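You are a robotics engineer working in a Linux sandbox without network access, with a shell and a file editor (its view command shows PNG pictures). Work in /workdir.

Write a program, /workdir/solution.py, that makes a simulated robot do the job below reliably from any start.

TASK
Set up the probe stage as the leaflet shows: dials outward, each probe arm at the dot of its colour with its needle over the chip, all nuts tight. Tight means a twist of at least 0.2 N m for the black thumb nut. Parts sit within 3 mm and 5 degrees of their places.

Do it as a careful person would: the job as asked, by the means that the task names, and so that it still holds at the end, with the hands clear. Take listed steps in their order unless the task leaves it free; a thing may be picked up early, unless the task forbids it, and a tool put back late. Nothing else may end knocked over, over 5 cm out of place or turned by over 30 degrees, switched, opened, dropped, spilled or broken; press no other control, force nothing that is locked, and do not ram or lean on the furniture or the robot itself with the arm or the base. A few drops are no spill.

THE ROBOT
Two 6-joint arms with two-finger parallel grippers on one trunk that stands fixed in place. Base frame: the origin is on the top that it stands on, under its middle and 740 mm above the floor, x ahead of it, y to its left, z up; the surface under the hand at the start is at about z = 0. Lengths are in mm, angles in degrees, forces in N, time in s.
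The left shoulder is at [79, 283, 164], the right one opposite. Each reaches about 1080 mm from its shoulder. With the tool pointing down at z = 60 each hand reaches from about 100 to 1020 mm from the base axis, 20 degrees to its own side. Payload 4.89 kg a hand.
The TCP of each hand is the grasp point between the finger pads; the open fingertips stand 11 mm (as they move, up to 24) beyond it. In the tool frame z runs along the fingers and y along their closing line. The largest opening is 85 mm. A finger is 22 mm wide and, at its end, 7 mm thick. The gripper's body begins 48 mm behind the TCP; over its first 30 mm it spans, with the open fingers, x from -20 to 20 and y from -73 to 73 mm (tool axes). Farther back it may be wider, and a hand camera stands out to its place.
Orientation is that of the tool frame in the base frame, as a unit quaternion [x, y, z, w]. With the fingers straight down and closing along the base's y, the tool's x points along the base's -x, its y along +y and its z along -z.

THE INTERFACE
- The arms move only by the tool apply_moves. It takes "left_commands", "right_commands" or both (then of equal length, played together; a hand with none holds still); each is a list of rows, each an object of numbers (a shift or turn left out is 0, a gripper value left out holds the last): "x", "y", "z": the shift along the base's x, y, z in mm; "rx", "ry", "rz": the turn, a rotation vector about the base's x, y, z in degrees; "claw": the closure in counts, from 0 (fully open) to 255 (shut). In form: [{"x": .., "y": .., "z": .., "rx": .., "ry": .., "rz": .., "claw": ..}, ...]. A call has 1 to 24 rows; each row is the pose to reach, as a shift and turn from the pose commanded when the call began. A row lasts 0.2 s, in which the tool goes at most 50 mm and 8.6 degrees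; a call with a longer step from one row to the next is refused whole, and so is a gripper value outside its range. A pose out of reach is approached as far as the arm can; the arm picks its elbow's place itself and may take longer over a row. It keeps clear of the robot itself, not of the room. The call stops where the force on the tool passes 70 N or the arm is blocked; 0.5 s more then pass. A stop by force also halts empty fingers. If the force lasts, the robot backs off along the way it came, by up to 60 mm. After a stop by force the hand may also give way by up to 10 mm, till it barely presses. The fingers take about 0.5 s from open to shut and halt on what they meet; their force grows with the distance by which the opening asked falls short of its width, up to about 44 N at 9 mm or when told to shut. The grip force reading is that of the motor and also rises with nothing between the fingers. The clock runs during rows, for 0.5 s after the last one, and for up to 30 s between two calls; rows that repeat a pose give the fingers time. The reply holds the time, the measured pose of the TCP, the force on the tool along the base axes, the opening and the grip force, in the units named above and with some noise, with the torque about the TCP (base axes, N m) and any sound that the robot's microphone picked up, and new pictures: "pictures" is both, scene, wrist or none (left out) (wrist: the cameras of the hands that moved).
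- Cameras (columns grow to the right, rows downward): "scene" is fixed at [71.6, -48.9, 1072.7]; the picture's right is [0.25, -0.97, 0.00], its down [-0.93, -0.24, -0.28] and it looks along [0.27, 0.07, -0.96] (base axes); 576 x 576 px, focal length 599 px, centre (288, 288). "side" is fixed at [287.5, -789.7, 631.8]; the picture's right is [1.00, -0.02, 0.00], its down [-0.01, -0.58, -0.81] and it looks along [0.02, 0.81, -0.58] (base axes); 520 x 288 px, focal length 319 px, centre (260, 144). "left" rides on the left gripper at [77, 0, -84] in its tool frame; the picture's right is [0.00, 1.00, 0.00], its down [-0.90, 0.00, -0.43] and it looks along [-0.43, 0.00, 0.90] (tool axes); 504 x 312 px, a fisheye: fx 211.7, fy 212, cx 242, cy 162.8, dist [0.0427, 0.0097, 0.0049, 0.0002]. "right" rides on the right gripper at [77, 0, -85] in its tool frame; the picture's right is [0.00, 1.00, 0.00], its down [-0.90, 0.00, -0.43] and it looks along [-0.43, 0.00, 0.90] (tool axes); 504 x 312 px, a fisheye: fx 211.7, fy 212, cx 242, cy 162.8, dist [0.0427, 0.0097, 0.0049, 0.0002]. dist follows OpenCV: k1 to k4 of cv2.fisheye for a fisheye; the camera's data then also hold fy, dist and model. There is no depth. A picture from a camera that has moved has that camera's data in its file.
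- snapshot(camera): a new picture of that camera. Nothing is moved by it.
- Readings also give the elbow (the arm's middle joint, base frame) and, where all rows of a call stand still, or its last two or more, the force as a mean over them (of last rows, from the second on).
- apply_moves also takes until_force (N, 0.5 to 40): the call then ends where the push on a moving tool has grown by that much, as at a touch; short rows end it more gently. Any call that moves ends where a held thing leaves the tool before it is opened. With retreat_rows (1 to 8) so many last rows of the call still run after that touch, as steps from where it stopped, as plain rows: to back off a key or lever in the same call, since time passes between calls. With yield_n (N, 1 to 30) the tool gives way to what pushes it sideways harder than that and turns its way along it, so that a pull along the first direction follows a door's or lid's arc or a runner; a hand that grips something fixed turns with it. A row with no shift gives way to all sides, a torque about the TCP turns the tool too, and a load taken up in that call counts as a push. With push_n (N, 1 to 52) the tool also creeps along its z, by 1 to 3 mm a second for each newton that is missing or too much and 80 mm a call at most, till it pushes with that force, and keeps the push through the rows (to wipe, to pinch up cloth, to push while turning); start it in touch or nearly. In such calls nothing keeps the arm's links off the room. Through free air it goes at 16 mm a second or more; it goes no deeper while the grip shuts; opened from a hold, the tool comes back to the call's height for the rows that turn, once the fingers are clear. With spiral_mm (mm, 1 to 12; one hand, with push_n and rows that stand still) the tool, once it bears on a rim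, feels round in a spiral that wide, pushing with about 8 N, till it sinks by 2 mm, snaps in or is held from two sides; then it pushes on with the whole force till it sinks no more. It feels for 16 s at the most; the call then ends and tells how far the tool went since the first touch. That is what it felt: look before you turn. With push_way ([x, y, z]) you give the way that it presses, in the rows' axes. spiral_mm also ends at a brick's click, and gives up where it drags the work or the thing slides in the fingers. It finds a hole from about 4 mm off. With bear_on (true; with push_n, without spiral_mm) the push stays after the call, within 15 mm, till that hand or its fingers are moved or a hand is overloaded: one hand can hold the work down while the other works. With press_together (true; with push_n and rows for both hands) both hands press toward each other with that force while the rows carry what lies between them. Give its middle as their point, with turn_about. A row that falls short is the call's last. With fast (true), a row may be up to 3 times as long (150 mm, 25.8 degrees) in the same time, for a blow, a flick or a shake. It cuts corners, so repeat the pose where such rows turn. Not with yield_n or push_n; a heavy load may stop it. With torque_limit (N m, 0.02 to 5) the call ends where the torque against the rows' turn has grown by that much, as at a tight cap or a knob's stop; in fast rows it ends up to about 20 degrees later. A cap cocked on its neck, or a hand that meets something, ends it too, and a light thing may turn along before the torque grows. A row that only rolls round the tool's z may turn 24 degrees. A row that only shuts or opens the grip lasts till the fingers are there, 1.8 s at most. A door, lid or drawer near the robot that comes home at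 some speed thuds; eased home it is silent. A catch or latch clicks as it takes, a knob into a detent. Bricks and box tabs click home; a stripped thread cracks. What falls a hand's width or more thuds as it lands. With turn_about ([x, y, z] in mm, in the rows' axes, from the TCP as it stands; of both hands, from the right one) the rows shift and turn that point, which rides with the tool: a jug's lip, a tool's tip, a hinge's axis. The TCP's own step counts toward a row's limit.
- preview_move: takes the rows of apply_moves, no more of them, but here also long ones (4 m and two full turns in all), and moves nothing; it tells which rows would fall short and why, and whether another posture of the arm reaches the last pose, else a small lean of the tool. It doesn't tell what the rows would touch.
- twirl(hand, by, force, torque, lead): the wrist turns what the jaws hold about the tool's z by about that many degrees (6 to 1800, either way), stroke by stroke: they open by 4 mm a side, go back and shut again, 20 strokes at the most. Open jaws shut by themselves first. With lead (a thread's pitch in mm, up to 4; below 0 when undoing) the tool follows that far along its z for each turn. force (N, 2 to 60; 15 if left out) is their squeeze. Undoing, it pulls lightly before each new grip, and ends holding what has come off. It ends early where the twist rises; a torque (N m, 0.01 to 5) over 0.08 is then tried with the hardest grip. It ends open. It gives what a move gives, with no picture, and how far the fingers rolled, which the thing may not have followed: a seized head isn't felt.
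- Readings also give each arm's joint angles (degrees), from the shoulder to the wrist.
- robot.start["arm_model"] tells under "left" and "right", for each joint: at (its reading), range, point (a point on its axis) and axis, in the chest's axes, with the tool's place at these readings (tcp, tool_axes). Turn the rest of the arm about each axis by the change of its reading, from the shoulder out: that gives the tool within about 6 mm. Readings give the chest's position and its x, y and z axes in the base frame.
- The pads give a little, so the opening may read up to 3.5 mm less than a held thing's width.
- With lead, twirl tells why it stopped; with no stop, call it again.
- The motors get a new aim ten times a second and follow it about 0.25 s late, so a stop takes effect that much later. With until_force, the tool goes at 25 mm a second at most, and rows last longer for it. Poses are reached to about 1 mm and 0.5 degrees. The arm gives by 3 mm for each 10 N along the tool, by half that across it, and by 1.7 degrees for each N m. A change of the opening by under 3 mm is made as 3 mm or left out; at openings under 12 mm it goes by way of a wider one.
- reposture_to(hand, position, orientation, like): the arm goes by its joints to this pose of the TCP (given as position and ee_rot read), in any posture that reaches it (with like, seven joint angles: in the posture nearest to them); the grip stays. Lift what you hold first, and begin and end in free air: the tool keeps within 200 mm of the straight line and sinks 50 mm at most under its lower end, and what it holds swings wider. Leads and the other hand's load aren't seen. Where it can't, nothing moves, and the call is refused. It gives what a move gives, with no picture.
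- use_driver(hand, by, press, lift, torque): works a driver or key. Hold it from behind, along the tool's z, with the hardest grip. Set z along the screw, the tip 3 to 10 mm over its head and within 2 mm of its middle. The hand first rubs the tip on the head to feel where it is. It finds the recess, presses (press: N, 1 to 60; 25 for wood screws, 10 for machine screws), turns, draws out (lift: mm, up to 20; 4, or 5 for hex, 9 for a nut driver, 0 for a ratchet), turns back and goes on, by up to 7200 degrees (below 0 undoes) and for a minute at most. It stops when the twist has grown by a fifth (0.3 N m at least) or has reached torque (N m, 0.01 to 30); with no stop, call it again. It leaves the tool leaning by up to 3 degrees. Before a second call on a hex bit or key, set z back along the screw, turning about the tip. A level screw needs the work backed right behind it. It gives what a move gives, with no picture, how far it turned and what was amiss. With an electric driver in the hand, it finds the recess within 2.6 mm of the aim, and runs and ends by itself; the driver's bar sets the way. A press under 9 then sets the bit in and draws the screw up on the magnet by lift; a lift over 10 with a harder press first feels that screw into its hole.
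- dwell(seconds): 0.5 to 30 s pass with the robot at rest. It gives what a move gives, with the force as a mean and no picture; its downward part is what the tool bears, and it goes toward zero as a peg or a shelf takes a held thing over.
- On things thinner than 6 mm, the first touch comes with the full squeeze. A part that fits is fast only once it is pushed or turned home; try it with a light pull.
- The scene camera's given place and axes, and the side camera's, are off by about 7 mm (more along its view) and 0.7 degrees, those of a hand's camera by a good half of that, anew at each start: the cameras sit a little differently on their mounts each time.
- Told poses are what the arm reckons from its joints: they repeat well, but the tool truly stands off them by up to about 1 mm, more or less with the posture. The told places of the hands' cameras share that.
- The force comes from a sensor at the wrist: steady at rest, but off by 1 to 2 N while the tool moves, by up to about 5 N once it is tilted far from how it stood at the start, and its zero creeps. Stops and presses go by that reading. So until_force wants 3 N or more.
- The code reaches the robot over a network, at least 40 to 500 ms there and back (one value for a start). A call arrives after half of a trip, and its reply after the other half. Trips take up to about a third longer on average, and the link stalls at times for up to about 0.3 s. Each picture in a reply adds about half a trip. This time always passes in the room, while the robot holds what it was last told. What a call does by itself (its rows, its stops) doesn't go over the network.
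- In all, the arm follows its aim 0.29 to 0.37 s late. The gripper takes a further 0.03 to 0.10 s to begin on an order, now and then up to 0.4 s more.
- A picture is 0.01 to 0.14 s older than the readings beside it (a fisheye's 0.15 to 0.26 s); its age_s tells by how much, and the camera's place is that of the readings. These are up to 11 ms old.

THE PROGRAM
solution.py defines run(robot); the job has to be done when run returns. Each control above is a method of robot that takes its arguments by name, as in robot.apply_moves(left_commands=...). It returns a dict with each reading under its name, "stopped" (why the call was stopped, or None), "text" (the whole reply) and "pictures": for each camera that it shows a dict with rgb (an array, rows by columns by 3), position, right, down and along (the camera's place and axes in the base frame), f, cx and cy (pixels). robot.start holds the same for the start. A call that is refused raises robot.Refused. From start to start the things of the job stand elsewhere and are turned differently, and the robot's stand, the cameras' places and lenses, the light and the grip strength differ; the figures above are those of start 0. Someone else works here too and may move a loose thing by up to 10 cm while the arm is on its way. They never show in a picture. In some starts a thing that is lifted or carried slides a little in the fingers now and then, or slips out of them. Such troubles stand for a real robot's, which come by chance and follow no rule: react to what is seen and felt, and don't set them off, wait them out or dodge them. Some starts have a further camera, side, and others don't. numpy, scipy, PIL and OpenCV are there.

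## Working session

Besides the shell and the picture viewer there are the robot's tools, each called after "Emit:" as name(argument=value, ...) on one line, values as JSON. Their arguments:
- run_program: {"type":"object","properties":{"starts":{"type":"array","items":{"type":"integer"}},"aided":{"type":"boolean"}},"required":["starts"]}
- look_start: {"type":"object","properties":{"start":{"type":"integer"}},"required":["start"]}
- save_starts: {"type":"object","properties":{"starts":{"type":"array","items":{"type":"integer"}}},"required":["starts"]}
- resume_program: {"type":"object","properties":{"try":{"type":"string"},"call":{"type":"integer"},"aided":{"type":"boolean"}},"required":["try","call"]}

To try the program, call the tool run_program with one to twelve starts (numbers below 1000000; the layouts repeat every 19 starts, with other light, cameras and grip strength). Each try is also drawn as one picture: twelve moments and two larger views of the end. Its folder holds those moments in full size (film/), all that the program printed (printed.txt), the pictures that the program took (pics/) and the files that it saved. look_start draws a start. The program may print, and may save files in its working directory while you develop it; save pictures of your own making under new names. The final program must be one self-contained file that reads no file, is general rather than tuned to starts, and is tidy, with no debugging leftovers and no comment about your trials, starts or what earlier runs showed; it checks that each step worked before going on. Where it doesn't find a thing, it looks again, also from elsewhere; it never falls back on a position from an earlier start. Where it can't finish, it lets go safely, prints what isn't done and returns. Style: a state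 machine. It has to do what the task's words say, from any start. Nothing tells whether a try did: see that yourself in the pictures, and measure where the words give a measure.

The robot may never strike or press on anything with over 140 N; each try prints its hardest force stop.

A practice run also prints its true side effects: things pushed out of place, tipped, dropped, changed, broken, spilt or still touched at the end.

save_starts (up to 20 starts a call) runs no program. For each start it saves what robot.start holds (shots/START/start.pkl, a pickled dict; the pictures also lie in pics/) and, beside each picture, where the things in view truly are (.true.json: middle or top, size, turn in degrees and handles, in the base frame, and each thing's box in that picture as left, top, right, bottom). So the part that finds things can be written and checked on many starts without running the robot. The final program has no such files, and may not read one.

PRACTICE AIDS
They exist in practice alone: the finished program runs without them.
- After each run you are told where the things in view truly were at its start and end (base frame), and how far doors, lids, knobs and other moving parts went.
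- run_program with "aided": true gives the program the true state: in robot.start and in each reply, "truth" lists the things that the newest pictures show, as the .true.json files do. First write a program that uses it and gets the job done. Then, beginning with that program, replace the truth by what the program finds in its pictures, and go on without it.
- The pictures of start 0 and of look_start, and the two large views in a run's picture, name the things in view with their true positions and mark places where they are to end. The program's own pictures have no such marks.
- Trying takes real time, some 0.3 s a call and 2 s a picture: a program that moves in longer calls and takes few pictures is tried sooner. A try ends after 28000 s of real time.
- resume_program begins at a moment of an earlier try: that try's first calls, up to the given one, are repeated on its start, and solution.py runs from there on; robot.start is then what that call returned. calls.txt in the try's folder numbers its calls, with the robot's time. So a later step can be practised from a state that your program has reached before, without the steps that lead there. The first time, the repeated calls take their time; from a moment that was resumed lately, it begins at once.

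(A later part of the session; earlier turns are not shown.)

```bash
cd /workdir && cat dev/src/55_planning.py
```

```text
# --------------------------------------------------------------------------------------
# Planning the grips. A part that lies wrongly is tipped over about the closing line,
# set down and gripped anew, as often as it takes
# --------------------------------------------------------------------------------------

HOVER, LIFT = 45.0, 48.0
Plan = collections.namedtuple("Plan", "moves arm grip slack")


class Grip:
    """A way to hold a part: the tool's pose in the part's frame and the width between the pads."""

    def __init__(self, T, width, cost):
        self.pose, self.width, self.cost = T, width, cost


def flank_grips(half, is_round):
    """Tool poses in the frame of a gripping zone, with their costs; the pads have to cover enough of it."""
    width, least, ample = 2 * half[1], *((4.0, 8.0) if is_round else (45.0, min(21 * half[2], 280.0)))
    zone = np.insert((2 * spread(500, 2) - 1) * [half[0], half[2]], 1, 0, axis=1)
    size = 2 * half[2] * (1 if is_round else 2 * half[0])
    for pitch, offset in itertools.product(range(0, 360, 15), (0, -5, 5) if is_round else (0, -11, 11)):
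        R = turn(Y, pitch) @ FINGERS_DOWN
        local = (zone - offset * X) @ R
        covers = []
        for depth in np.arange(local[:, 2].min() + 3.5, local[:, 2].max() + 8, 1.5 if half[2] < 10 else 3.0):
            covers.append(size * np.mean((np.abs(local[:, 0]) < 9.5) & (np.abs(local[:, 2] - depth + 19) < 18)))
            if covers[-1] >= least:
                cost = 25 * max(1 - covers[-1] / ample, 0) + abs(offset)
                for flip in (np.eye(3), turn(Z, 180)):
                    yield pose(offset * X + (depth - fingertip(width)) * R[:, 2], R @ flip), cost
            if covers[-1] >= ample or (len(covers) > 1 and least <= covers[-1] <= covers[-2]):
                break


@functools.lru_cache(maxsize=None)
def all_grips(kind):
    """The grips for a kind of part, their poses, and the corners of their pads in the part's frame."""
    shapes = {half: list(flank_grips(half, kind.is_round)) for half in {half for _, half in kind.flanks}}
    grips = [Grip(zone @ T, 2 * half[1], cost) for zone, half in kind.flanks for T, cost in shapes[half]]
    tips = [[(x, y * (g.width / 2 + 7.5), fingertip(g.width)) for x in (-11, 11) for y in (-1, 1)] for g in grips]
    poses = np.array([g.pose for g in grips])
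    return grips, poses, np.array(tips) @ poses[:, :3, :3].transpose(0, 2, 1) + poses[:, None, :3, 3]


class Planner:
    """Plans how a part gets into one of its seats; with no seats, how it gets out of the way."""

    STEEPEST, STEEPEST_AT_SEAT, MOST_ROLL = 62.0, 17.0, 40.0
    SLACKS, PATIENCE = (14.0, 8.0), 5000
    PLACES = [(150, y) for y in (0, 80, -80, 160, -160, 240, -240)] + [(70, 230), (70, -230), (130, 320), (130, -320)]

    def __init__(self, cell, part, seats, banned):
        self.cell, self.kind, self.seats, self.banned = cell, part.kind, seats, banned
        self.obstacles = cell.bench.obstacles(without=part)
        self.others = sum((other.solids for other in cell.bench.loose if other is not part), Solids())
        self.ground = cell.bench.ground(without=part)
        self.body = self.kind.pieces[0][0].surface(8.0)
        self.cramps, self.finishes, self.rests = {}, {}, {}
        self.dead_ends, self.patience = collections.Counter(), self.PATIENCE

    def slack(self, T, grip):
        """How much wider than the part the fingers can open with it at this pose; None if the hand has no room."""
        self.patience -= 1
        tool, with_part = T @ grip.pose, self.obstacles + self.kind.solids.at(T)
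        above = [shifted(at, height * Z) for at in (tool, backed(tool, HOVER)) for height in (35, 70)]
        if not (self.obstacles.clears(apply(tool, hand_points(grip.width)[0]), 1.2)
                and all(self.cell.furniture.clears(apply(at, BODY_POINTS), 4) for at in above)):
            return None
        for slack in self.SLACKS:
            pad_points, body_points = hand_points(grip.width + slack)
            if all(self.obstacles.clears(apply(at, pad_points), 1.2) and with_part.clears(apply(at, body_points), 4)
                   for at in (backed(tool, distance) for distance in (0, 14, 30, HOVER))):
                return slack
        return None

    def cramp(self, arm, tool):
        if any(arm is who and np.linalg.norm(difference(tool, T)) < 14 for who, T in self.banned):
            return np.inf
        key = arm.hand, *np.rint(tool[:3, :3] * 30).ravel(), *np.rint(tool[:3, 3] / 12)
        if key not in self.cramps:
            self.patience -= 1
            self.cramps[key] = arm.cramp([tool, backed(tool, HOVER), shifted(tool, LIFT * Z)])
        return self.cramps[key]

    @staticmethod
    def lean(poses, up, most_roll):
        """For tool poses in the part's frame: how far they lean when this axis is up; infinite if they roll too far."""
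        lean = np.degrees(np.arccos(np.clip((-poses[..., :3, 2] * up).sum(axis=-1), -1, 1)))
        return np.where(np.abs((poses[..., :3, 1] * up).sum(axis=-1)) < math.sin(math.radians(most_roll)), lean, np.inf)

    @staticmethod
    def least_moves(up):
        """How many moves it takes at least to seat a part that rests with this axis up."""
        return 1 if up[2] > 0.5 else 2 if up[2] > -0.9 and abs(up[0]) > 0.5 else 3

    def is_last(self, moves):
        return moves == 1 and bool(self.seats)

    def next_ups(self, poses, moves):
        """The part's axes that may point up after the first of so many moves, and the steepest lean for it."""
        if self.is_last(moves):
            return [Z], self.STEEPEST_AT_SEAT
        ups = [up for up in self.kind.ups if self.least_moves(up) < moves or not self.seats]
        if self.kind.is_round:
            across = unit(np.cross(poses[..., :3, 1], Z))
            ups = [way for up in ups for way in ([up] if up[2] else [across, -across])]
        return ups, self.STEEPEST

    def above_ground(self, T, tips):
        corners = apply(T, tips)
        return (corners[..., 2] > self.ground.under(corners) + 1.2).all(axis=1)

    def next_leans(self, poses, tips, moves):
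        """For each grip the least lean with which it can put the part down next; infinite if there is none."""
        (ups, steepest), leans = self.next_ups(poses, moves), []
        for up in ups:
            up = np.broadcast_to(up, (len(poses), 3))
            clear = (self.above_ground(self.seats[0], tips) if self.is_last(moves)
                     else np.einsum("nij,nj->ni", tips, up).min(axis=1) > (up @ self.body.T).min(axis=1) + 1.2)
            lean = self.lean(poses, up, 8)
            leans.append(np.where(clear & (lean < steepest), lean, np.inf))
        return np.min(leans, axis=0)

    def grips(self, T, moves):
        """The arms, grips and slacks that can take the part at this pose, the best first."""
        grips, poses, tips = all_grips(self.kind)
        leans = self.lean(poses, T[2, :3], self.MOST_ROLL)
        usable = np.flatnonzero(leans < self.STEEPEST)
        usable = usable[self.above_ground(T, tips[usable])]
        queue, slacks = [], {}
        for i, next_lean in zip(usable, self.next_leans(poses[usable], tips[usable], moves)):
            cost = grips[i].cost + 0.8 * math.hypot(leans[i], next_lean) + 20 * abs(poses[i, :3, 1] @ T[2, :3])
            for arm in self.cell.arms.values() if next_lean < np.inf else ():
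                way = T[:3, 3] - arm.linkage.base
                reach = 0.02 * (np.linalg.norm(way) + angle(T[:3, :3] @ -poses[i, :3, 0], way))
                queue.append((cost + reach + 2 * (arm is not self.cell.active), 0, i, arm.hand))
        heapq.heapify(queue)
        while queue and queue[0][0] < np.inf and self.patience > 0:
            cost, checks, i, hand = heapq.heappop(queue)
            arm, grip = self.cell.arms[hand], grips[i]
            if checks == 0:
                heapq.heappush(queue, (cost + self.cramp(arm, T @ grip.pose), 1, i, hand))
            elif checks == 1:
                slacks[i] = slacks[i] if i in slacks else self.slack(T, grip)
                if slacks[i] is not None:
                    heapq.heappush(queue, (cost + self.SLACKS[0] - slacks[i], 2, i, hand))
            else:
                yield arm, grip, slacks[i]

    def resting_poses(self, up):
        """Free places on the board for the part, with this axis up."""
        key = tuple(up.round(2))
        if key not in self.rests:
            self.rests[key] = []
            for place, yaw in itertools.product(self.PLACES, range(0, 360, 30)):
                R = turn(Z, yaw) @ resting_turn(up)
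                shift = np.r_[place - (R @ self.kind.centre)[:2], BOARD_TOP - (self.body @ R[2]).min()]
                T = self.cell.bench.board @ pose(shift, R)
                feet = apply(T, self.kind.feet)
                if np.all(self.ground.under(feet) == BOARD_TOP) and self.others.clears(feet, 28):
                    self.rests[key].append(T)
        return self.rests[key]

    def targets(self, arm, grip, T, moves):
        """The poses, with their slacks, where the part can go from T so that it is seated in so many moves."""
        def effort(target):
            spin = heading(target[:3, :3] @ grip.pose[:3, 1]) - heading(T[:3, :3] @ grip.pose[:3, 1])
            return np.linalg.norm(target[:3, 3] - T[:3, 3]) + 1.5 * abs(wrap(spin))

        ups, steepest = self.next_ups(grip.pose, moves)
        ups = sorted((up for up in ups if self.lean(grip.pose, up, 10) < steepest + 8), key=self.least_moves)
        for up in ups:
            cramped, rest = 0, (round(abs(up[0]) + abs(up[1]) if self.kind.is_round else up[0] + 2 * up[1]), up[2], moves)
            for target in sorted(self.seats if self.is_last(moves) else self.resting_poses(up), key=effort):
                key = target.round(1).tobytes(), moves
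                if cramped > 12 or self.dead_ends[rest] > 8 or self.patience <= 0:
                    break
                if not self.finishes.get(key, True) or self.cramp(arm, target @ grip.pose) > (40 if moves == 1 else 6):
                    continue
                slack = self.slack(target, grip)
                cramped += slack is None
                if slack is not None and key not in self.finishes:
                    self.finishes[key] = moves == 1 or self.plan(target, moves - 1, 12) is not None
                    self.dead_ends[rest] += -np.inf if self.finishes[key] else 1
                if slack is not None and self.finishes[key]:
                    yield target, slack

    def plan(self, T, moves, most_grips=None):
        """The arm, grip and slack with which the first of so many moves begins, or None."""
        for arm, grip, slack in itertools.islice(self.grips(T, moves), most_grips):
            if next(self.targets(arm, grip, T, moves), None):
                return arm, grip, slack
        return None

    def shortest_plan(self, T):
        """The fewest moves that will do and how they begin, or None."""
        for moves in range(1, 5 if self.seats else 2):
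            self.patience = self.PATIENCE
            plan = self.plan(T, moves)
            if plan:
                return Plan(moves, *plan)
        return None

    def destinations(self, arm, grip, T, least_moves):
        """For a part in the hand: whether a target is a seat, the target and its slack, the best first."""
        for moves in range(least_moves, 5 if self.seats else 2):
            self.patience = self.PATIENCE
            for target, slack in itertools.islice(self.targets(arm, grip, T, moves), 6):
                yield self.is_last(moves), target, slack

    def slides(self, T):
        """The shifts by which the part can slide without meeting anything, those into the open first."""
        centre, cloud = apply(T, self.kind.centre), apply(T, self.kind.cloud)
        free = [shift for shift in circle(np.zeros(3), 60, 24)
                if all(self.obstacles.clears(cloud + share * shift + 4 * Z, 1) for share in np.linspace(0.2, 1.1, 7))
                and self.cell.elbow_room(centre + shift) > min(self.cell.elbow_room(centre) + 15, 90)]
        return sorted(free, key=lambda shift: -self.cell.elbow_room(centre + shift))

    def top_spots(self, T):
        """Places on the part's top where a fingertip can rest."""
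        body, centre = self.kind.pieces[0][0].at(T), apply(T, self.kind.centre)
        eye = centre + 1e4 * Z
        rays = unit(centre + np.vstack([np.zeros(3), circle(np.zeros(3), 7, 8), circle(np.zeros(3), 15, 16)]) - eye)
        depths, is_inside = body.depths(eye, rays), np.isfinite(body.grown(-3).depths(eye, rays))
        return eye + rays[is_inside] * depths[is_inside, None]

    def drags(self, T):
        """The arms, tool poses with the shut fingertips on the part, and shifts that slide it; the best first."""
        shifts, options = self.slides(T), []
        points = np.vstack(hand_points(0.0))
        for spot, yaw, pitch in itertools.product(self.top_spots(T), range(0, 360, 30), (-50, -30, -12, 12, 30, 50)):
            tool = tool_pose(spot, yaw, pitch) @ pose((-11 * np.sign(pitch), 0, -fingertip(0)))
            cost = 0.8 * np.linalg.norm((spot - apply(T, self.kind.centre))[:2]) + 0.1 * abs(pitch)
            options += [(cost + arm.cramp([tool]), arm, tool) for arm in self.cell.arms.values()]
        for cost, arm, tool in sorted(options, key=lambda option: option[0])[:200]:
            for shift in shifts if cost < np.inf else ():
                way = [backed(shifted(tool, 12 * Z), 30), tool, shifted(tool, shift / 2), shifted(tool, shift)]
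                if (all(self.obstacles.clears(apply(at, points), 2) for at in way)
                        and arm.cramp(way + [shifted(way[-1], HOVER * Z)]) < arm.cramp([tool]) + 6):
                    yield arm, tool, shift
                    break
```

```bash
cd /workdir && sed -n 1,330p dev/src/60_job.py
```

```text
# --------------------------------------------------------------------------------------
# The job
# --------------------------------------------------------------------------------------

class Seat:
    """Where a part belongs, in the stage's frame; ledges are the heights over it at which the part may catch."""

    def __init__(self, kind, name, T, ledges):
        self.kind, self.name, self.pose, self.ledges = kind, name, T, ledges
        self.turns_freely = kind in (CHUCK, NUT)
        self.part, self.is_tight, self.is_done = None, False, False

    def poses(self, stage):
        return [stage @ self.pose @ pose(R=turn(Z, yaw)) for yaw in (range(0, 360, 30) if self.turns_freely else [0])]

    def misfit(self, stage, part):
        """How far a part is off sideways and in height, and by what angles it is tilted and turned."""
        T = inverse(stage @ self.pose) @ part.pose
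        offset = apply(T, self.kind.centre) - self.kind.centre
        return math.hypot(*offset[:2]), offset[2], angle(T[:3, 2], Z), 0.0 if self.turns_freely else heading(T[:, 0])

    def holds(self, stage, part):
        if part is None or part.kind is not self.kind:
            return False
        aside, above, tilt, twist = self.misfit(stage, part)
        lowest, highest = (-NUT_TRAVEL - 2.5, 3.5) if self.kind is NUT else (-2.5, 2.3)
        return aside < 2.4 and lowest < above < highest and tilt < (10 if self.kind.is_round else 6) and abs(twist) < 4.5


NUT_TRAVEL, NUT_PITCH, NUT_TORQUE = 7.5, 1.25, 0.3
THREAD_END = 69.0


def leaflet_steps(colours):
    """The seats, step by step as the leaflet lists them."""
    chuck = Seat(CHUCK, "the chuck", pose((0, 0, PLATE_TOP)), [8.0])
    carrier = Seat(CARRIER, "the chip carrier", pose((0, 0, PLATE_TOP + 12), turn(Z, -90)), [4.0])
    stations = []
    for direction, colour in zip(STATIONS, colours):
        stack = ((POSITIONER, PLATE_TOP, [PLATE_TOP + 6]), (PROBE_ARMS[colour], PLATE_TOP + 30, [PLATE_TOP + 34]),
                 (NUT, PLATE_TOP + 42 + NUT_TRAVEL, []))
        stations.append([Seat(kind, f"the {kind.name} at the {COLOUR_NAMES[colour]} dot", station_frame(direction, z),
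                              [level - z for level in (STUD_TOP, THREAD_END, *guides) if level > z])
                         for kind, z, guides in stack])
    return [[chuck], [carrier], *zip(*stations)]


def creeping(T, height, ledges):
    """Poses from a height straight down to a little under T, in short steps where a touch is likely."""
    way = []
    while height > -3.5:
        height -= np.clip(min(abs(height - 1 - ledge) for ledge in (*ledges, 0)) - 1.5, 1, 4)
        way.append(shifted(T, height * Z))
    return way


class Hold:
    """A part between the fingers of an arm."""

    SLIDES = list(itertools.product(((0, 0), (4, 0), (-4, 0), (0, 3.5)), (0, 9, -9, 20, -20)))

    def __init__(self, arm, kind, planned, slack):
        self.arm, self.kind, self.planned, self.slack = arm, kind, planned, slack
        self.grip, self.origin = planned, arm.pose

    @property
    def pose(self):
        return self.arm.pose @ inverse(self.grip.pose)

    @property
    def load(self):
        return apply(inverse(self.grip.pose), self.kind.feet)

    @property
    def is_firm(self):
        return -4.0 < self.arm.opening - self.grip.width < 2.5

    @property
    def has_slid(self):
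        d = difference(self.planned.pose, self.grip.pose)
        return np.linalg.norm(d[:3]) > 4.5 or np.linalg.norm(d[3:5]) > 9

    def measure(self, bench):
        """Looks where the part sits in the fingers; a slide straight along the line of sight is not believed."""
        if not self.is_firm:
            raise Setback(f"the {self.kind.name} has left the fingers")
        view, tool = self.arm.cell.view(self.arm), self.arm.pose
        search, fits = bench.search(self.kind, [view]), []
        pivot = tool @ pose((0, 0, fingertip(self.grip.width) - 4))
        sight = unit(apply(inverse(pivot), view.eye))
        for (aside, out), pitch in self.SLIDES:
            spreads = (0.6 if out else 2.0, 0.8, 1.2 if out else 0.4, 0.7, 3.0, 3.0 if self.kind is CARRIER else 0.7)
            start = nudged(pivot, (aside, 0, out, 0, pitch, 0)) @ inverse(pivot) @ self.pose
            fit = search.sharpen(start, spreads, (3, 2, 1.5, 1.5), tool[:3, :3])
            slide = (inverse(pivot) @ fit.pose @ inverse(self.pose) @ pivot)[:3, 3]
            unseen = abs(slide @ sight) - 1.4 * abs(slide @ np.cross(sight, Y))
            fits.append((fit.merit - 25 * bool(fits) - 40 * max(unseen - 1, 0), fit))
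        best = max(fits, key=lambda item: item[0])[1]
        if best.support < 0.3:
            raise Setback(f"the {self.kind.name} is not seen where the fingers should hold it")
        self.grip = Grip(inverse(best.pose) @ tool, self.grip.width, 0.0)
        return view

    def height_over(self, target):
        return self.pose[2, 3] - target[2, 3]

    def lower(self, target, ledges, force):
        """Takes the part straight down toward a pose until it touches something."""
        self.arm.follow(creeping(target @ self.grip.pose, self.height_over(target), ledges), until_force=force)
        if not self.is_firm:
            raise Setback(f"the {self.kind.name} has left the fingers")

    def sink(self, target, ledges):
        """Lowers the part and feels its way past what it catches on; tells whether it got home."""
        for _ in range(len(ledges) + 1):
            self.lower(target, ledges, 7)
            caught_at = self.height_over(target)
            if caught_at < min(ledges[-1] / 2 + 0.2, 3):
                return True
            self.arm.cell.call("apply_moves", **self.arm.rows([self.arm.pose] * 2),
                               push_n=9, spiral_mm=5, push_way=[0, 0, -1])
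            if self.height_over(target) > caught_at - 1.5:
                break
            target = shifted(self.pose, -self.height_over(target) * Z)
        return False

    def lift(self, distance):
        self.arm.move(steps(self.arm.pose, shifted(self.arm.pose, distance * Z), 10))


State = enum.Enum("State", "LOCATE CALIBRATE SURVEY CHOOSE SEARCH INSPECT APPROACH MAKE_ROOM GRASP CARRY SET_DOWN "
                           "INSERT CHECK TIGHTEN RECOVER REVIEW FINISH")


class Job:
    """The state machine: each state is the method of its name, and returns the next state."""

    MOST_SETBACKS, MOST_SURVEYS, MOST_STATES = 12, 3, 600

    def __init__(self, robot):
        self.robot, self.cell = robot, Cell(robot)
        self.bench, self.steps = self.cell.bench, []
        self.open_seats, self.seat, self.part = [], None, None
        self.hold, self.planner, self.plan, self.target = None, None, None, None
        self.stage_in_doubt, self.lost_at, self.in_the_way, self.last_view = True, None, False, None
        self.setbacks, self.surveys, self.troubles, self.banned = 0, 0, [], []

    def run(self):
        state = State.LOCATE
        try:
            for _ in range(self.MOST_STATES):
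                state = self.advance(state)
                if state is State.FINISH:
                    break
        finally:
            self.finish()

    def advance(self, state):
        try:
            return getattr(self, state.name.lower())()
        except (Setback, self.robot.Refused) as setback:
            print(f"{state.name.lower()}: {setback}")
            self.count_setback()
            return State.RECOVER if self.setbacks < self.MOST_SETBACKS else State.FINISH

    def count_setback(self):
        """Counts the setbacks since the last part was fitted, and notes where they came about."""
        self.setbacks += 1
        if self.part is not None:
            self.troubles.append(self.part.centre)

    def locate(self):
        """Finds the stage."""
        for arm in self.cell.arms.values():
            if arm.pose[2, 3] < 335:
                arm.move(steps(arm.pose, shifted(arm.pose, (340 - arm.pose[2, 3]) * Z)))
        for hand, place in (("left", (290, 60, 300)), ("right", (290, -110, 320)), ("left", (290, 200, 330)),
                            ("right", (320, 0, 380))):
            arm = self.cell.active = self.cell.arms[hand]
            try:
                arm.travel(tool_pose(place), opening=FULL_OPENING)
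            except NoWay:
                continue
            stage = find_stage(arm.picture())
            if stage is not None:
                self.bench.place_stage(stage)
                self.cell.update_room()
                return State.CALIBRATE
        raise Setback("the stage is not in sight")

    def calibrate(self):
        """Measures the stage and how each camera sits on its mount, and reads the dots."""
        stages, all_pictures = [], []
        for arm in sorted(self.cell.arms.values(), key=lambda arm: arm is not self.cell.active):
            side, middle, pictures = SIDE[arm.hand], self.bench.stage[:3, 3], []
            facing = heading(middle - arm.linkage.base) + 15 * side
            for aside, yaw, height in ((0, -100, 135), (0, 0, 135), (0, 100, 135), (110, 60, 230), (0, 50, 170), (0, -50, 170)):
                if len(pictures) < 4:
                    try:
                        arm.travel(tool_pose(middle + [0, side * aside, height], facing + side * yaw), opening=FULL_OPENING)
                    except NoWay:
                        continue
                    pictures.append(arm.picture())
            if len(pictures) < 3:
                raise NoWay(f"the {arm.hand} camera cannot look at the stage from enough sides")
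            mount, stage, support = calibrate(pictures, self.bench.stage, self.bench.fitted_solids())
            if support < 0.45:
                raise Setback(f"the {arm.hand} camera's pictures do not agree on the stage")
            self.cell.active, arm.mount = arm, mount
            stages.append(stage)
            all_pictures += pictures
        self.bench.place_stage(between(*stages, 0.5))
        if not self.steps:
            self.bench.board = self.bench.stage
            self.steps = leaflet_steps(dot_colours(all_pictures, self.bench.stage))
        self.stage_in_doubt = False
        self.cell.update_room()
        return State.SURVEY

    def cover(self, spots, distance, views):
        """Adds views until each spot is seen from two sides."""
        for spot in spots:
            for _ in range(2):
                showing = [view for view in views if view.picture.shows(spot[None], MAST + STAGE.core.at(self.bench.stage))[0]
                           and np.linalg.norm(view.eye - spot) < distance + 100 and angle(view.eye - spot, Z) < 48]
                view = self.cell.look_at(spot, distance, (20, 5, 35), showing) if len(showing) < 2 else None
                if view is None:
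                    break
                views.append(view)
        return views

    def survey(self):
        """Looks all over the bench for the parts; farther and closer if that has been in vain."""
        y0, side = self.bench.board[1, 3], SIDE[self.cell.active.hand]
        xs, ys = ((450, 320, 180, 40), (90, 230, 380)) if not self.surveys else ((500, 380, 260, 130, 0, -100), (50, 190, 330, 480))
        spots = [np.array([x, y0 + way * y, 15.0]) for way in (side, -side) for row, y in enumerate(ys) for x in xs[::(-1) ** row]]
        spots = [spot + (PLATE.at(self.bench.stage).distance(spot)[0] < 10) * 50 * Z for spot in spots
                 if self.cell.furniture.distance(spot)[0] > 10
                 and all(np.linalg.norm((spot - arm.linkage.base)[:2]) > 110 for arm in self.cell.arms.values())]
        views = self.cover(spots, 300 - 25 * self.surveys, [])
        self.bench.loose = []
        self.bench.find_leaflet(views)
        reach = 520 + 120 * bool(self.surveys)
        self.bench.take_stock(views, (420 - reach, reach + 20, y0 - reach, y0 + reach))
        self.cell.update_room()
        self.surveys += 1
        return State.CHOOSE

    def choose(self):
        """Picks the next part within the first step of the leaflet that is not done."""
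        self.seat, self.part, self.in_the_way = None, None, False
        open_steps = ([seat for seat in step if not seat.is_done] for step in self.steps)
        self.open_seats = next(filter(None, open_steps), [])
        if not self.open_seats:
            return State.REVIEW
        self.seat = next((seat for seat in self.open_seats if seat.part), None)
        if self.seat:
            return State.CHECK
        parts = [part for part in self.bench.loose if any(seat.kind is part.kind for seat in self.open_seats)]
        if parts:
            self.part = min(parts, key=self.effort)
            return State.INSPECT
        return State.SURVEY if self.surveys < self.MOST_SURVEYS else State.FINISH

    def effort(self, part):
        """Near parts come first; those that lie badly, under others or where something went wrong come last."""
        others = sum((other.solids for other in self.bench.loose if other is not part), Solids())
        covered = not others.clears(apply(shifted(part.pose, 8 * Z), part.kind.cloud), 1)
        return (np.linalg.norm(part.centre - self.cell.active.pose[:3, 3]) + 300 * (part.pose[2, 2] < 0.9) + 500 * covered
                + 400 * sum(np.linalg.norm(part.centre - place) < 40 for place in self.troubles))

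    def search(self):
        """Looks round the place where a part was lost."""
        place, self.lost_at = np.r_[self.lost_at[:2], 0.0], None
        place[2] = self.bench.ground().under(place) + 12
        missing, views = sum(map(self.bench.missing, Bench.STOCK)), []
        for spots in ([place], circle(place, 100, 4)):
            self.cover(spots, 230, views)
            self.bench.take_stock(views, (place[0] - 190, place[0] + 190, place[1] - 190, place[1] + 190))
            if sum(map(self.bench.missing, Bench.STOCK)) < missing:
                break
        self.cell.update_room()
        return State.CHOOSE

    def look_closely(self, part, views):
        """Adds close views until they leave no doubt about a part's pose; returns its sighting, or None."""
        found = None
        for count in range(len(views), 5):
            from_side = part.kind.needle is not None and count % 2
            view = (self.cell.look_at(part.centre, 170, (55, 45, 35) if from_side else (35, 20, 50), views,
                                      part.pose[:3, 0] if from_side else None)
                    or self.cell.look_at(part.centre, 240, (20, 5, 35), views))
            views += [view] if view else []
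            if count > 0:
                found = self.bench.search(part.kind, views, part).around(part.centre, 14, [part.pose])
                if view is None or (found.lead > 30 if found else count > 1):
                    break
        return found

    def inspect(self):
        """Measures the chosen part, and sees whether its neighbours still lie as they did."""
        views = []
        found = self.look_closely(self.part, views)
        self.bench.forget(self.part)
        if found is None or any(found.overlaps(other) for other in self.bench.fitted):
            self.lost_at = self.part.centre
            raise Setback(f"the {self.part.kind.name} is no longer there")
        self.part = found
        self.bench.loose = [other for other in self.bench.loose if not (other.kind is found.kind and other.overlaps(found))]
        self.bench.loose.append(found)
        self.seat = next((seat for seat in self.open_seats if seat.holds(self.bench.stage, found)), None)
        if self.seat:
            self.seat.part = found
            return State.CHECK
        self.bench.revise(views, found)
        self.cell.update_room()
        return State.APPROACH

    def make_plan(self):
        seats = [T for seat in self.open_seats if seat.kind is self.part.kind and not self.in_the_way
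                 for T in seat.poses(self.bench.stage)]
        self.planner = Planner(self.cell, self.part, seats, self.banned)
        return self.planner.shortest_plan(self.part.pose)

    def approach(self):
        """Brings the fingers before the part, by the best plan that the robot has room for."""
        for _ in range(6):
            self.plan = self.make_plan()
            if self.plan is None:
```

```bash
cd /workdir && sed -n 330,600p dev/src/60_job.py
```

```text
            if self.plan is None:
                break
            arm, grip = self.plan.arm, self.plan.grip
            tool, self.cell.active = self.part.pose @ grip.pose, arm
            arm.set_opening(grip.width + self.plan.slack)
            try:
                arm.travel(backed(tool, HOVER), then=[tool, shifted(tool, LIFT * Z)])
                return State.GRASP
            except NoWay:
                self.banned.append((arm, tool))
        return State.MAKE_ROOM

    def make_room(self):
        """Turns to a neighbour that may keep the fingers from the part, or else draws the part into the open."""
        self.count_setback()
        cloud = apply(self.part.pose, self.part.kind.cloud)
        gaps = [(other.solids.distance(cloud).min(), other) for other in self.bench.loose if other is not self.part]
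        gap, nearest = min(gaps, key=lambda item: item[0], default=(np.inf, None))
        is_hemmed_in = self.cell.elbow_room(self.part.centre) < 70
        if is_hemmed_in and self.drag():
            return State.INSPECT
        if gap < 45 and not self.in_the_way:
            self.part, self.in_the_way = nearest, True
            return State.INSPECT
        if not is_hemmed_in and self.drag():
            return State.INSPECT
        self.banned = []
        raise Setback(f"there is no way to take the {self.part.kind.name}")

    def drag(self):
        """Lays the shut fingertips lightly on the part and slides it; tells whether there was a way to do so."""
        for arm, tool, shift in itertools.islice(self.planner.drags(self.part.pose), 10):
            self.cell.active, end = arm, shifted(tool, shift)
            arm.set_opening(0)
            try:
                arm.travel(backed(shifted(tool, 12 * Z), 30), then=[shifted(tool, 12 * Z), tool, end])
            except NoWay:
                continue
            arm.move(steps(arm.pose, shifted(tool, 12 * Z), 10))
            arm.follow(creeping(shifted(tool, -3 * Z), 15, [3]), until_force=3)
            start = arm.pose
            self.cell.call("apply_moves", **arm.rows(steps(start, shifted(start, shift), 4)), push_n=3, push_way=[0, 0, -1])
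            self.part.pose = shifted(self.part.pose, (arm.pose - start)[:3, 3] * [1, 1, 0])
            arm.move(steps(arm.pose, shifted(arm.pose, HOVER * Z), 10))
            return True
        return False

    def grasp(self):
        """Takes the part and lifts it."""
        (_, arm, grip, slack), part = self.plan, self.part
        spreads = (1.5, 1.5, 0.3, 0.3, 0.3, 0.1 if part.kind in (CHUCK, NUT) else 1.5)
        seen = self.bench.search(part.kind, [self.cell.view(arm)], part).sharpen(part.pose, spreads, (3, 2, 1.5, 1.5))
        if not seen.is_plausible or np.linalg.norm(seen.centre - part.centre) > 3.5:
            raise Setback(f"the {part.kind.name} is not where it was seen")
        tool = seen.pose @ grip.pose
        arm.move(steps(arm.pose, backed(tool, 25), 15))
        stopped = arm.follow(steps(arm.pose, tool, 3) + [tool], until_force=6)
        if stopped and np.linalg.norm(arm.pose[:3, 3] - tool[:3, 3]) > 2:
            self.banned.append((arm, tool))
            raise Setback(f"the fingers touched something on their way to the {part.kind.name}")
        arm.set_opening(0)
        hold = Hold(arm, part.kind, grip, slack)
        if not hold.is_firm:
            self.banned.append((arm, tool))
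            arm.set_opening(grip.width + slack)
            raise Setback(f"the fingers did not close on the {part.kind.name} as they should")
        self.hold = hold
        self.bench.forget(part)
        over_plate = PLATE.at(self.bench.stage).grown(15).distance(part.centre * [1, 1, 0])[0] < 0
        hold.lift(max(LIFT, STUD_TOP + 12 - apply(part.pose, part.kind.feet)[:, 2].min()) if over_plate else LIFT)
        self.cell.update_room()
        return State.CARRY

    def carry(self):
        """Brings the part over its seat, or over a place from which it can be taken in a better way."""
        hold = self.hold
        hold.measure(self.bench)
        grip = hold.grip if hold.has_slid else hold.planned
        for is_seat, self.target, hold.slack in self.planner.destinations(hold.arm, grip, hold.pose, self.plan.moves):
            self.seat = self.seat_at(self.target) if is_seat else None
            hover = shifted(self.target, (self.seat.ledges[0] + 12 if is_seat else 18) * Z)
            try:
                hold.arm.travel(hover @ hold.grip.pose, hold.load, then=[self.target @ hold.grip.pose])
            except NoWay:
                continue
            return State.INSERT if is_seat else State.SET_DOWN
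        self.banned.append((hold.arm, hold.origin))
        raise NoWay(f"the {hold.kind.name} cannot be brought to its place as it is held")

    def seat_at(self, T):
        return min((seat for seat in self.open_seats if seat.kind is self.hold.kind),
                   key=lambda seat: np.linalg.norm((self.bench.stage @ seat.pose - T)[:3, 3]))

    def let_go(self):
        """Opens the fingers and draws back; returns the part as it should lie now."""
        hold, self.hold = self.hold, None
        part = Sighting(hold.kind, hold.pose)
        self.bench.loose.append(part)
        hold.arm.set_opening(hold.grip.width + hold.slack)
        hold.arm.move(steps(hold.arm.pose, backed(hold.arm.pose, HOVER), 12) + [backed(hold.arm.pose, HOVER)])
        return part

    def set_down(self):
        """Puts the part down on the board."""
        hold = self.hold
        hold.measure(self.bench)
        hold.arm.move(steps(hold.arm.pose, shifted(self.target, 10 * Z) @ hold.grip.pose, 10))
        hold.lower(self.target, [], 4)
        self.part = self.let_go()
        self.cell.update_room()
        return State.CHOOSE if self.in_the_way else State.INSPECT

    def stage_as_seen(self, views):
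        """The stage's pose by these views alone, which takes out most of the arm's own error."""
        others = self.bench.fitted_solids() + (self.hold.kind.solids.at(self.hold.pose).grown(1) if self.hold else Solids())
        stage, support = fit_pose([view.picture for view in views], STAGE, self.bench.stage,
                                  (1.5, 1.5, 0.3, 0.03, 0.03, 0.4), (4, 3, 2, 1.5, 1.5), others)
        if support < 0.33:
            self.stage_in_doubt = True
            raise Setback("the stage is not where it was")
        return stage

    def line_up(self):
        """Brings the part just above its pin, rim or stud; returns the pose that it is to be lowered to."""
        hold = self.hold
        for _ in range(3):
            view = hold.measure(self.bench)
            target = self.stage_as_seen([view]) @ inverse(self.bench.stage) @ self.target
            tool = shifted(target, (self.seat.ledges[0] + 6) * Z) @ hold.grip.pose
            if angle(tool[:3, 2], -Z) > Planner.STEEPEST_AT_SEAT + 15 or not hold.arm.fits(tool):
                raise Setback(f"the {hold.kind.name} has turned in the fingers")
            aside, twist = np.linalg.norm((tool - hold.arm.pose)[:2, 3]), difference(hold.arm.pose, tool)[3:]
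            hold.arm.move(steps(hold.arm.pose, tool, 8, 4) + [tool])
            if aside < 2 and np.linalg.norm(twist) < 3:
                break
        return target

    def insert(self):
        """Lowers the part into its seat, and lets go once it has sunk home."""
        hold, seat = self.hold, self.seat
        for _ in range(3):
            target = self.line_up()
            if hold.sink(target, seat.ledges):
                seat.part = self.let_go()
                self.last_view = self.cell.view(hold.arm)
                return State.CHECK
            hold.lift(max(seat.ledges[0] + 10 - hold.height_over(target), 5))
        raise Setback(f"{seat.name} does not go into its place")

    def check(self):
        """Sees whether the part sits as it should; if not, it counts as loose again."""
        seat, bench = self.seat, self.bench
        views, self.last_view = [self.last_view] if self.last_view else [], None
        found = self.look_closely(seat.part, views)
        stage = self.stage_as_seen(views)
        bench.place_stage(stage)
        bench.forget(seat.part)
        if not seat.holds(stage, found):
            self.lost_at, seat.part, seat.is_tight = None if found else seat.part.centre, None, False
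            bench.loose += [found] if found else []
            raise Setback(f"{seat.name} does not sit as it should")
        above = seat.misfit(stage, found)[1] if seat.kind is NUT else 0.0
        seat.part = Sighting(seat.kind, shifted(bench.stage @ seat.pose, above * Z))
        bench.fitted.append(seat.part)
        self.cell.update_room()
        if seat.kind is NUT and not (seat.is_tight and above < 2.3 - NUT_TRAVEL):
            return State.TIGHTEN
        seat.is_done, self.setbacks, self.surveys, self.banned = True, 0, 0, []
        return State.CHOOSE

    def reach_nut(self):
        """Puts the open fingers of one hand round the nut on its stud; returns the arm."""
        place = apply(self.seat.part.pose, (0, 0, 5 + fingertip(26)))
        options = []
        for arm, yaw in itertools.product(self.cell.arms.values(), range(0, 360, 30)):
            sweep = [tool_pose(place, yaw + roll) for roll in range(-120, 121, 60)]
            options.append((arm.cramp(sweep, margin=-180) + 10 * (arm is not self.cell.active) + arm.cramp(sweep[2:3], 20)
                            + 0.02 * abs(wrap(yaw - lean_and_yaw(arm.pose)[1])), arm, sweep))
        for cost, arm, sweep in sorted(options, key=lambda option: option[0])[:4]:
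            try:
                arm.travel(backed(sweep[2], 30), opening=40, then=sweep[2:3], beside=sweep)
            except NoWay:
                continue
            search = self.bench.search(NUT, [self.cell.view(arm)], self.seat.part)
            nut = search.sharpen(self.seat.part.pose, (1.5, 1.5, 0.2, 0.1, 0.1, 0.1), (3, 2, 1.5, 1.5))
            if not nut.is_plausible:
                raise Setback(f"{self.seat.name} is not where it was seen")
            tool = shifted(sweep[2], (nut.centre - self.seat.part.centre) * [1, 1, 0])
            if arm.follow(steps(arm.pose, tool, 4) + [tool], until_force=6):
                raise Setback("the fingers touched something on their way to the nut")
            return arm
        raise NoWay(f"no hand can get at {self.seat.name}")

    def tighten(self):
        """Screws the nut down until the wrist feels the twist that is asked for."""
        seat = self.seat
        was_stuck, seat.is_tight = seat.is_tight, False
        arm = self.reach_nut()
        top = arm.pose[2, 3]
        if was_stuck:
            self.count_setback()
            self.cell.call("twirl", hand=arm.hand, by=-240, force=15, lead=-NUT_PITCH)
        for _ in range(6):
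            stopped = self.cell.call("twirl", hand=arm.hand, by=1200, force=15, torque=NUT_TORQUE, lead=NUT_PITCH)
            if stopped or top - arm.pose[2, 3] > NUT_TRAVEL + 2:
                break
        seat.is_tight = bool(stopped) and "rose to the torque" in stopped
        seat.part.pose = shifted(seat.part.pose, (arm.pose[2, 3] - top) * Z)
        arm.set_opening(40)
        arm.move(steps(arm.pose, backed(arm.pose, HOVER), 12) + [backed(arm.pose, HOVER)])
        if not seat.is_tight:
            raise Setback(f"{seat.name} has not come tight")
        self.last_view = self.cell.view(arm)
        return State.CHECK

    def recover(self):
        """Gets the hand free and empty, so that the step can begin anew."""
        hold, arm, self.last_view = self.hold, self.cell.active, None
        if hold and hold.is_firm:
            self.put_back()
        elif hold:
            self.hold, self.lost_at = None, hold.pose[:3, 3]
            arm.set_opening(hold.grip.width + hold.slack)
        if not self.cell.skyline.clears(apply(arm.pose, hand_points(0.0)[0]), 0):
            arm.follow(steps(arm.pose, backed(arm.pose, 40), 10), until_force=15)
        self.cell.update_room()
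        if self.stage_in_doubt:
            return State.LOCATE
        return State.CHOOSE if self.lost_at is None else State.SEARCH

    def put_back(self):
        """Sets the held part down on a free place, else where it came from, else where the hand is."""
        hold, failed = self.hold, self.hold.pose
        places = Planner(self.cell, Sighting(hold.kind, failed), [], []).destinations(hold.arm, hold.grip, failed, 1)
        for tool in [T @ hold.grip.pose for _, T, _ in places] + [hold.origin]:
            try:
                hold.arm.travel(shifted(tool, 25 * Z), hold.load, then=[tool])
                break
            except NoWay:
                continue
        height = apply(hold.pose, hold.kind.feet)[:, 2].min()
        hold.lower(shifted(hold.pose, -height * Z), [BOARD_TOP, PLATE_TOP], 4)
        self.let_go()

    def review(self):
        """Takes a last look at the chip carrier and at the nuts, which hold all the rest."""
        for seat in (*self.steps[1], *self.steps[-1]):
            views = []
            found = self.look_closely(seat.part, views)
            seat.is_done = seat.holds(self.stage_as_seen(views), found)
        return State.FINISH

    def finish(self):
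        """Lets go of whatever is held, takes both hands clear and tells what is not done."""
        for action in [self.put_back] * bool(self.hold) + [arm.withdraw for arm in self.cell.arms.values()]:
            try:
                action()
            except (Setback, self.robot.Refused) as setback:
                print(f"finish: {setback}")
        undone = [seat.name for step in self.steps for seat in step if not seat.is_done] if self.steps else ["everything"]
        print("Not done: " + ", ".join(undone) if undone else "The probe stage is set up and all nuts are tight.")


def run(robot):
    Job(robot).run()
```

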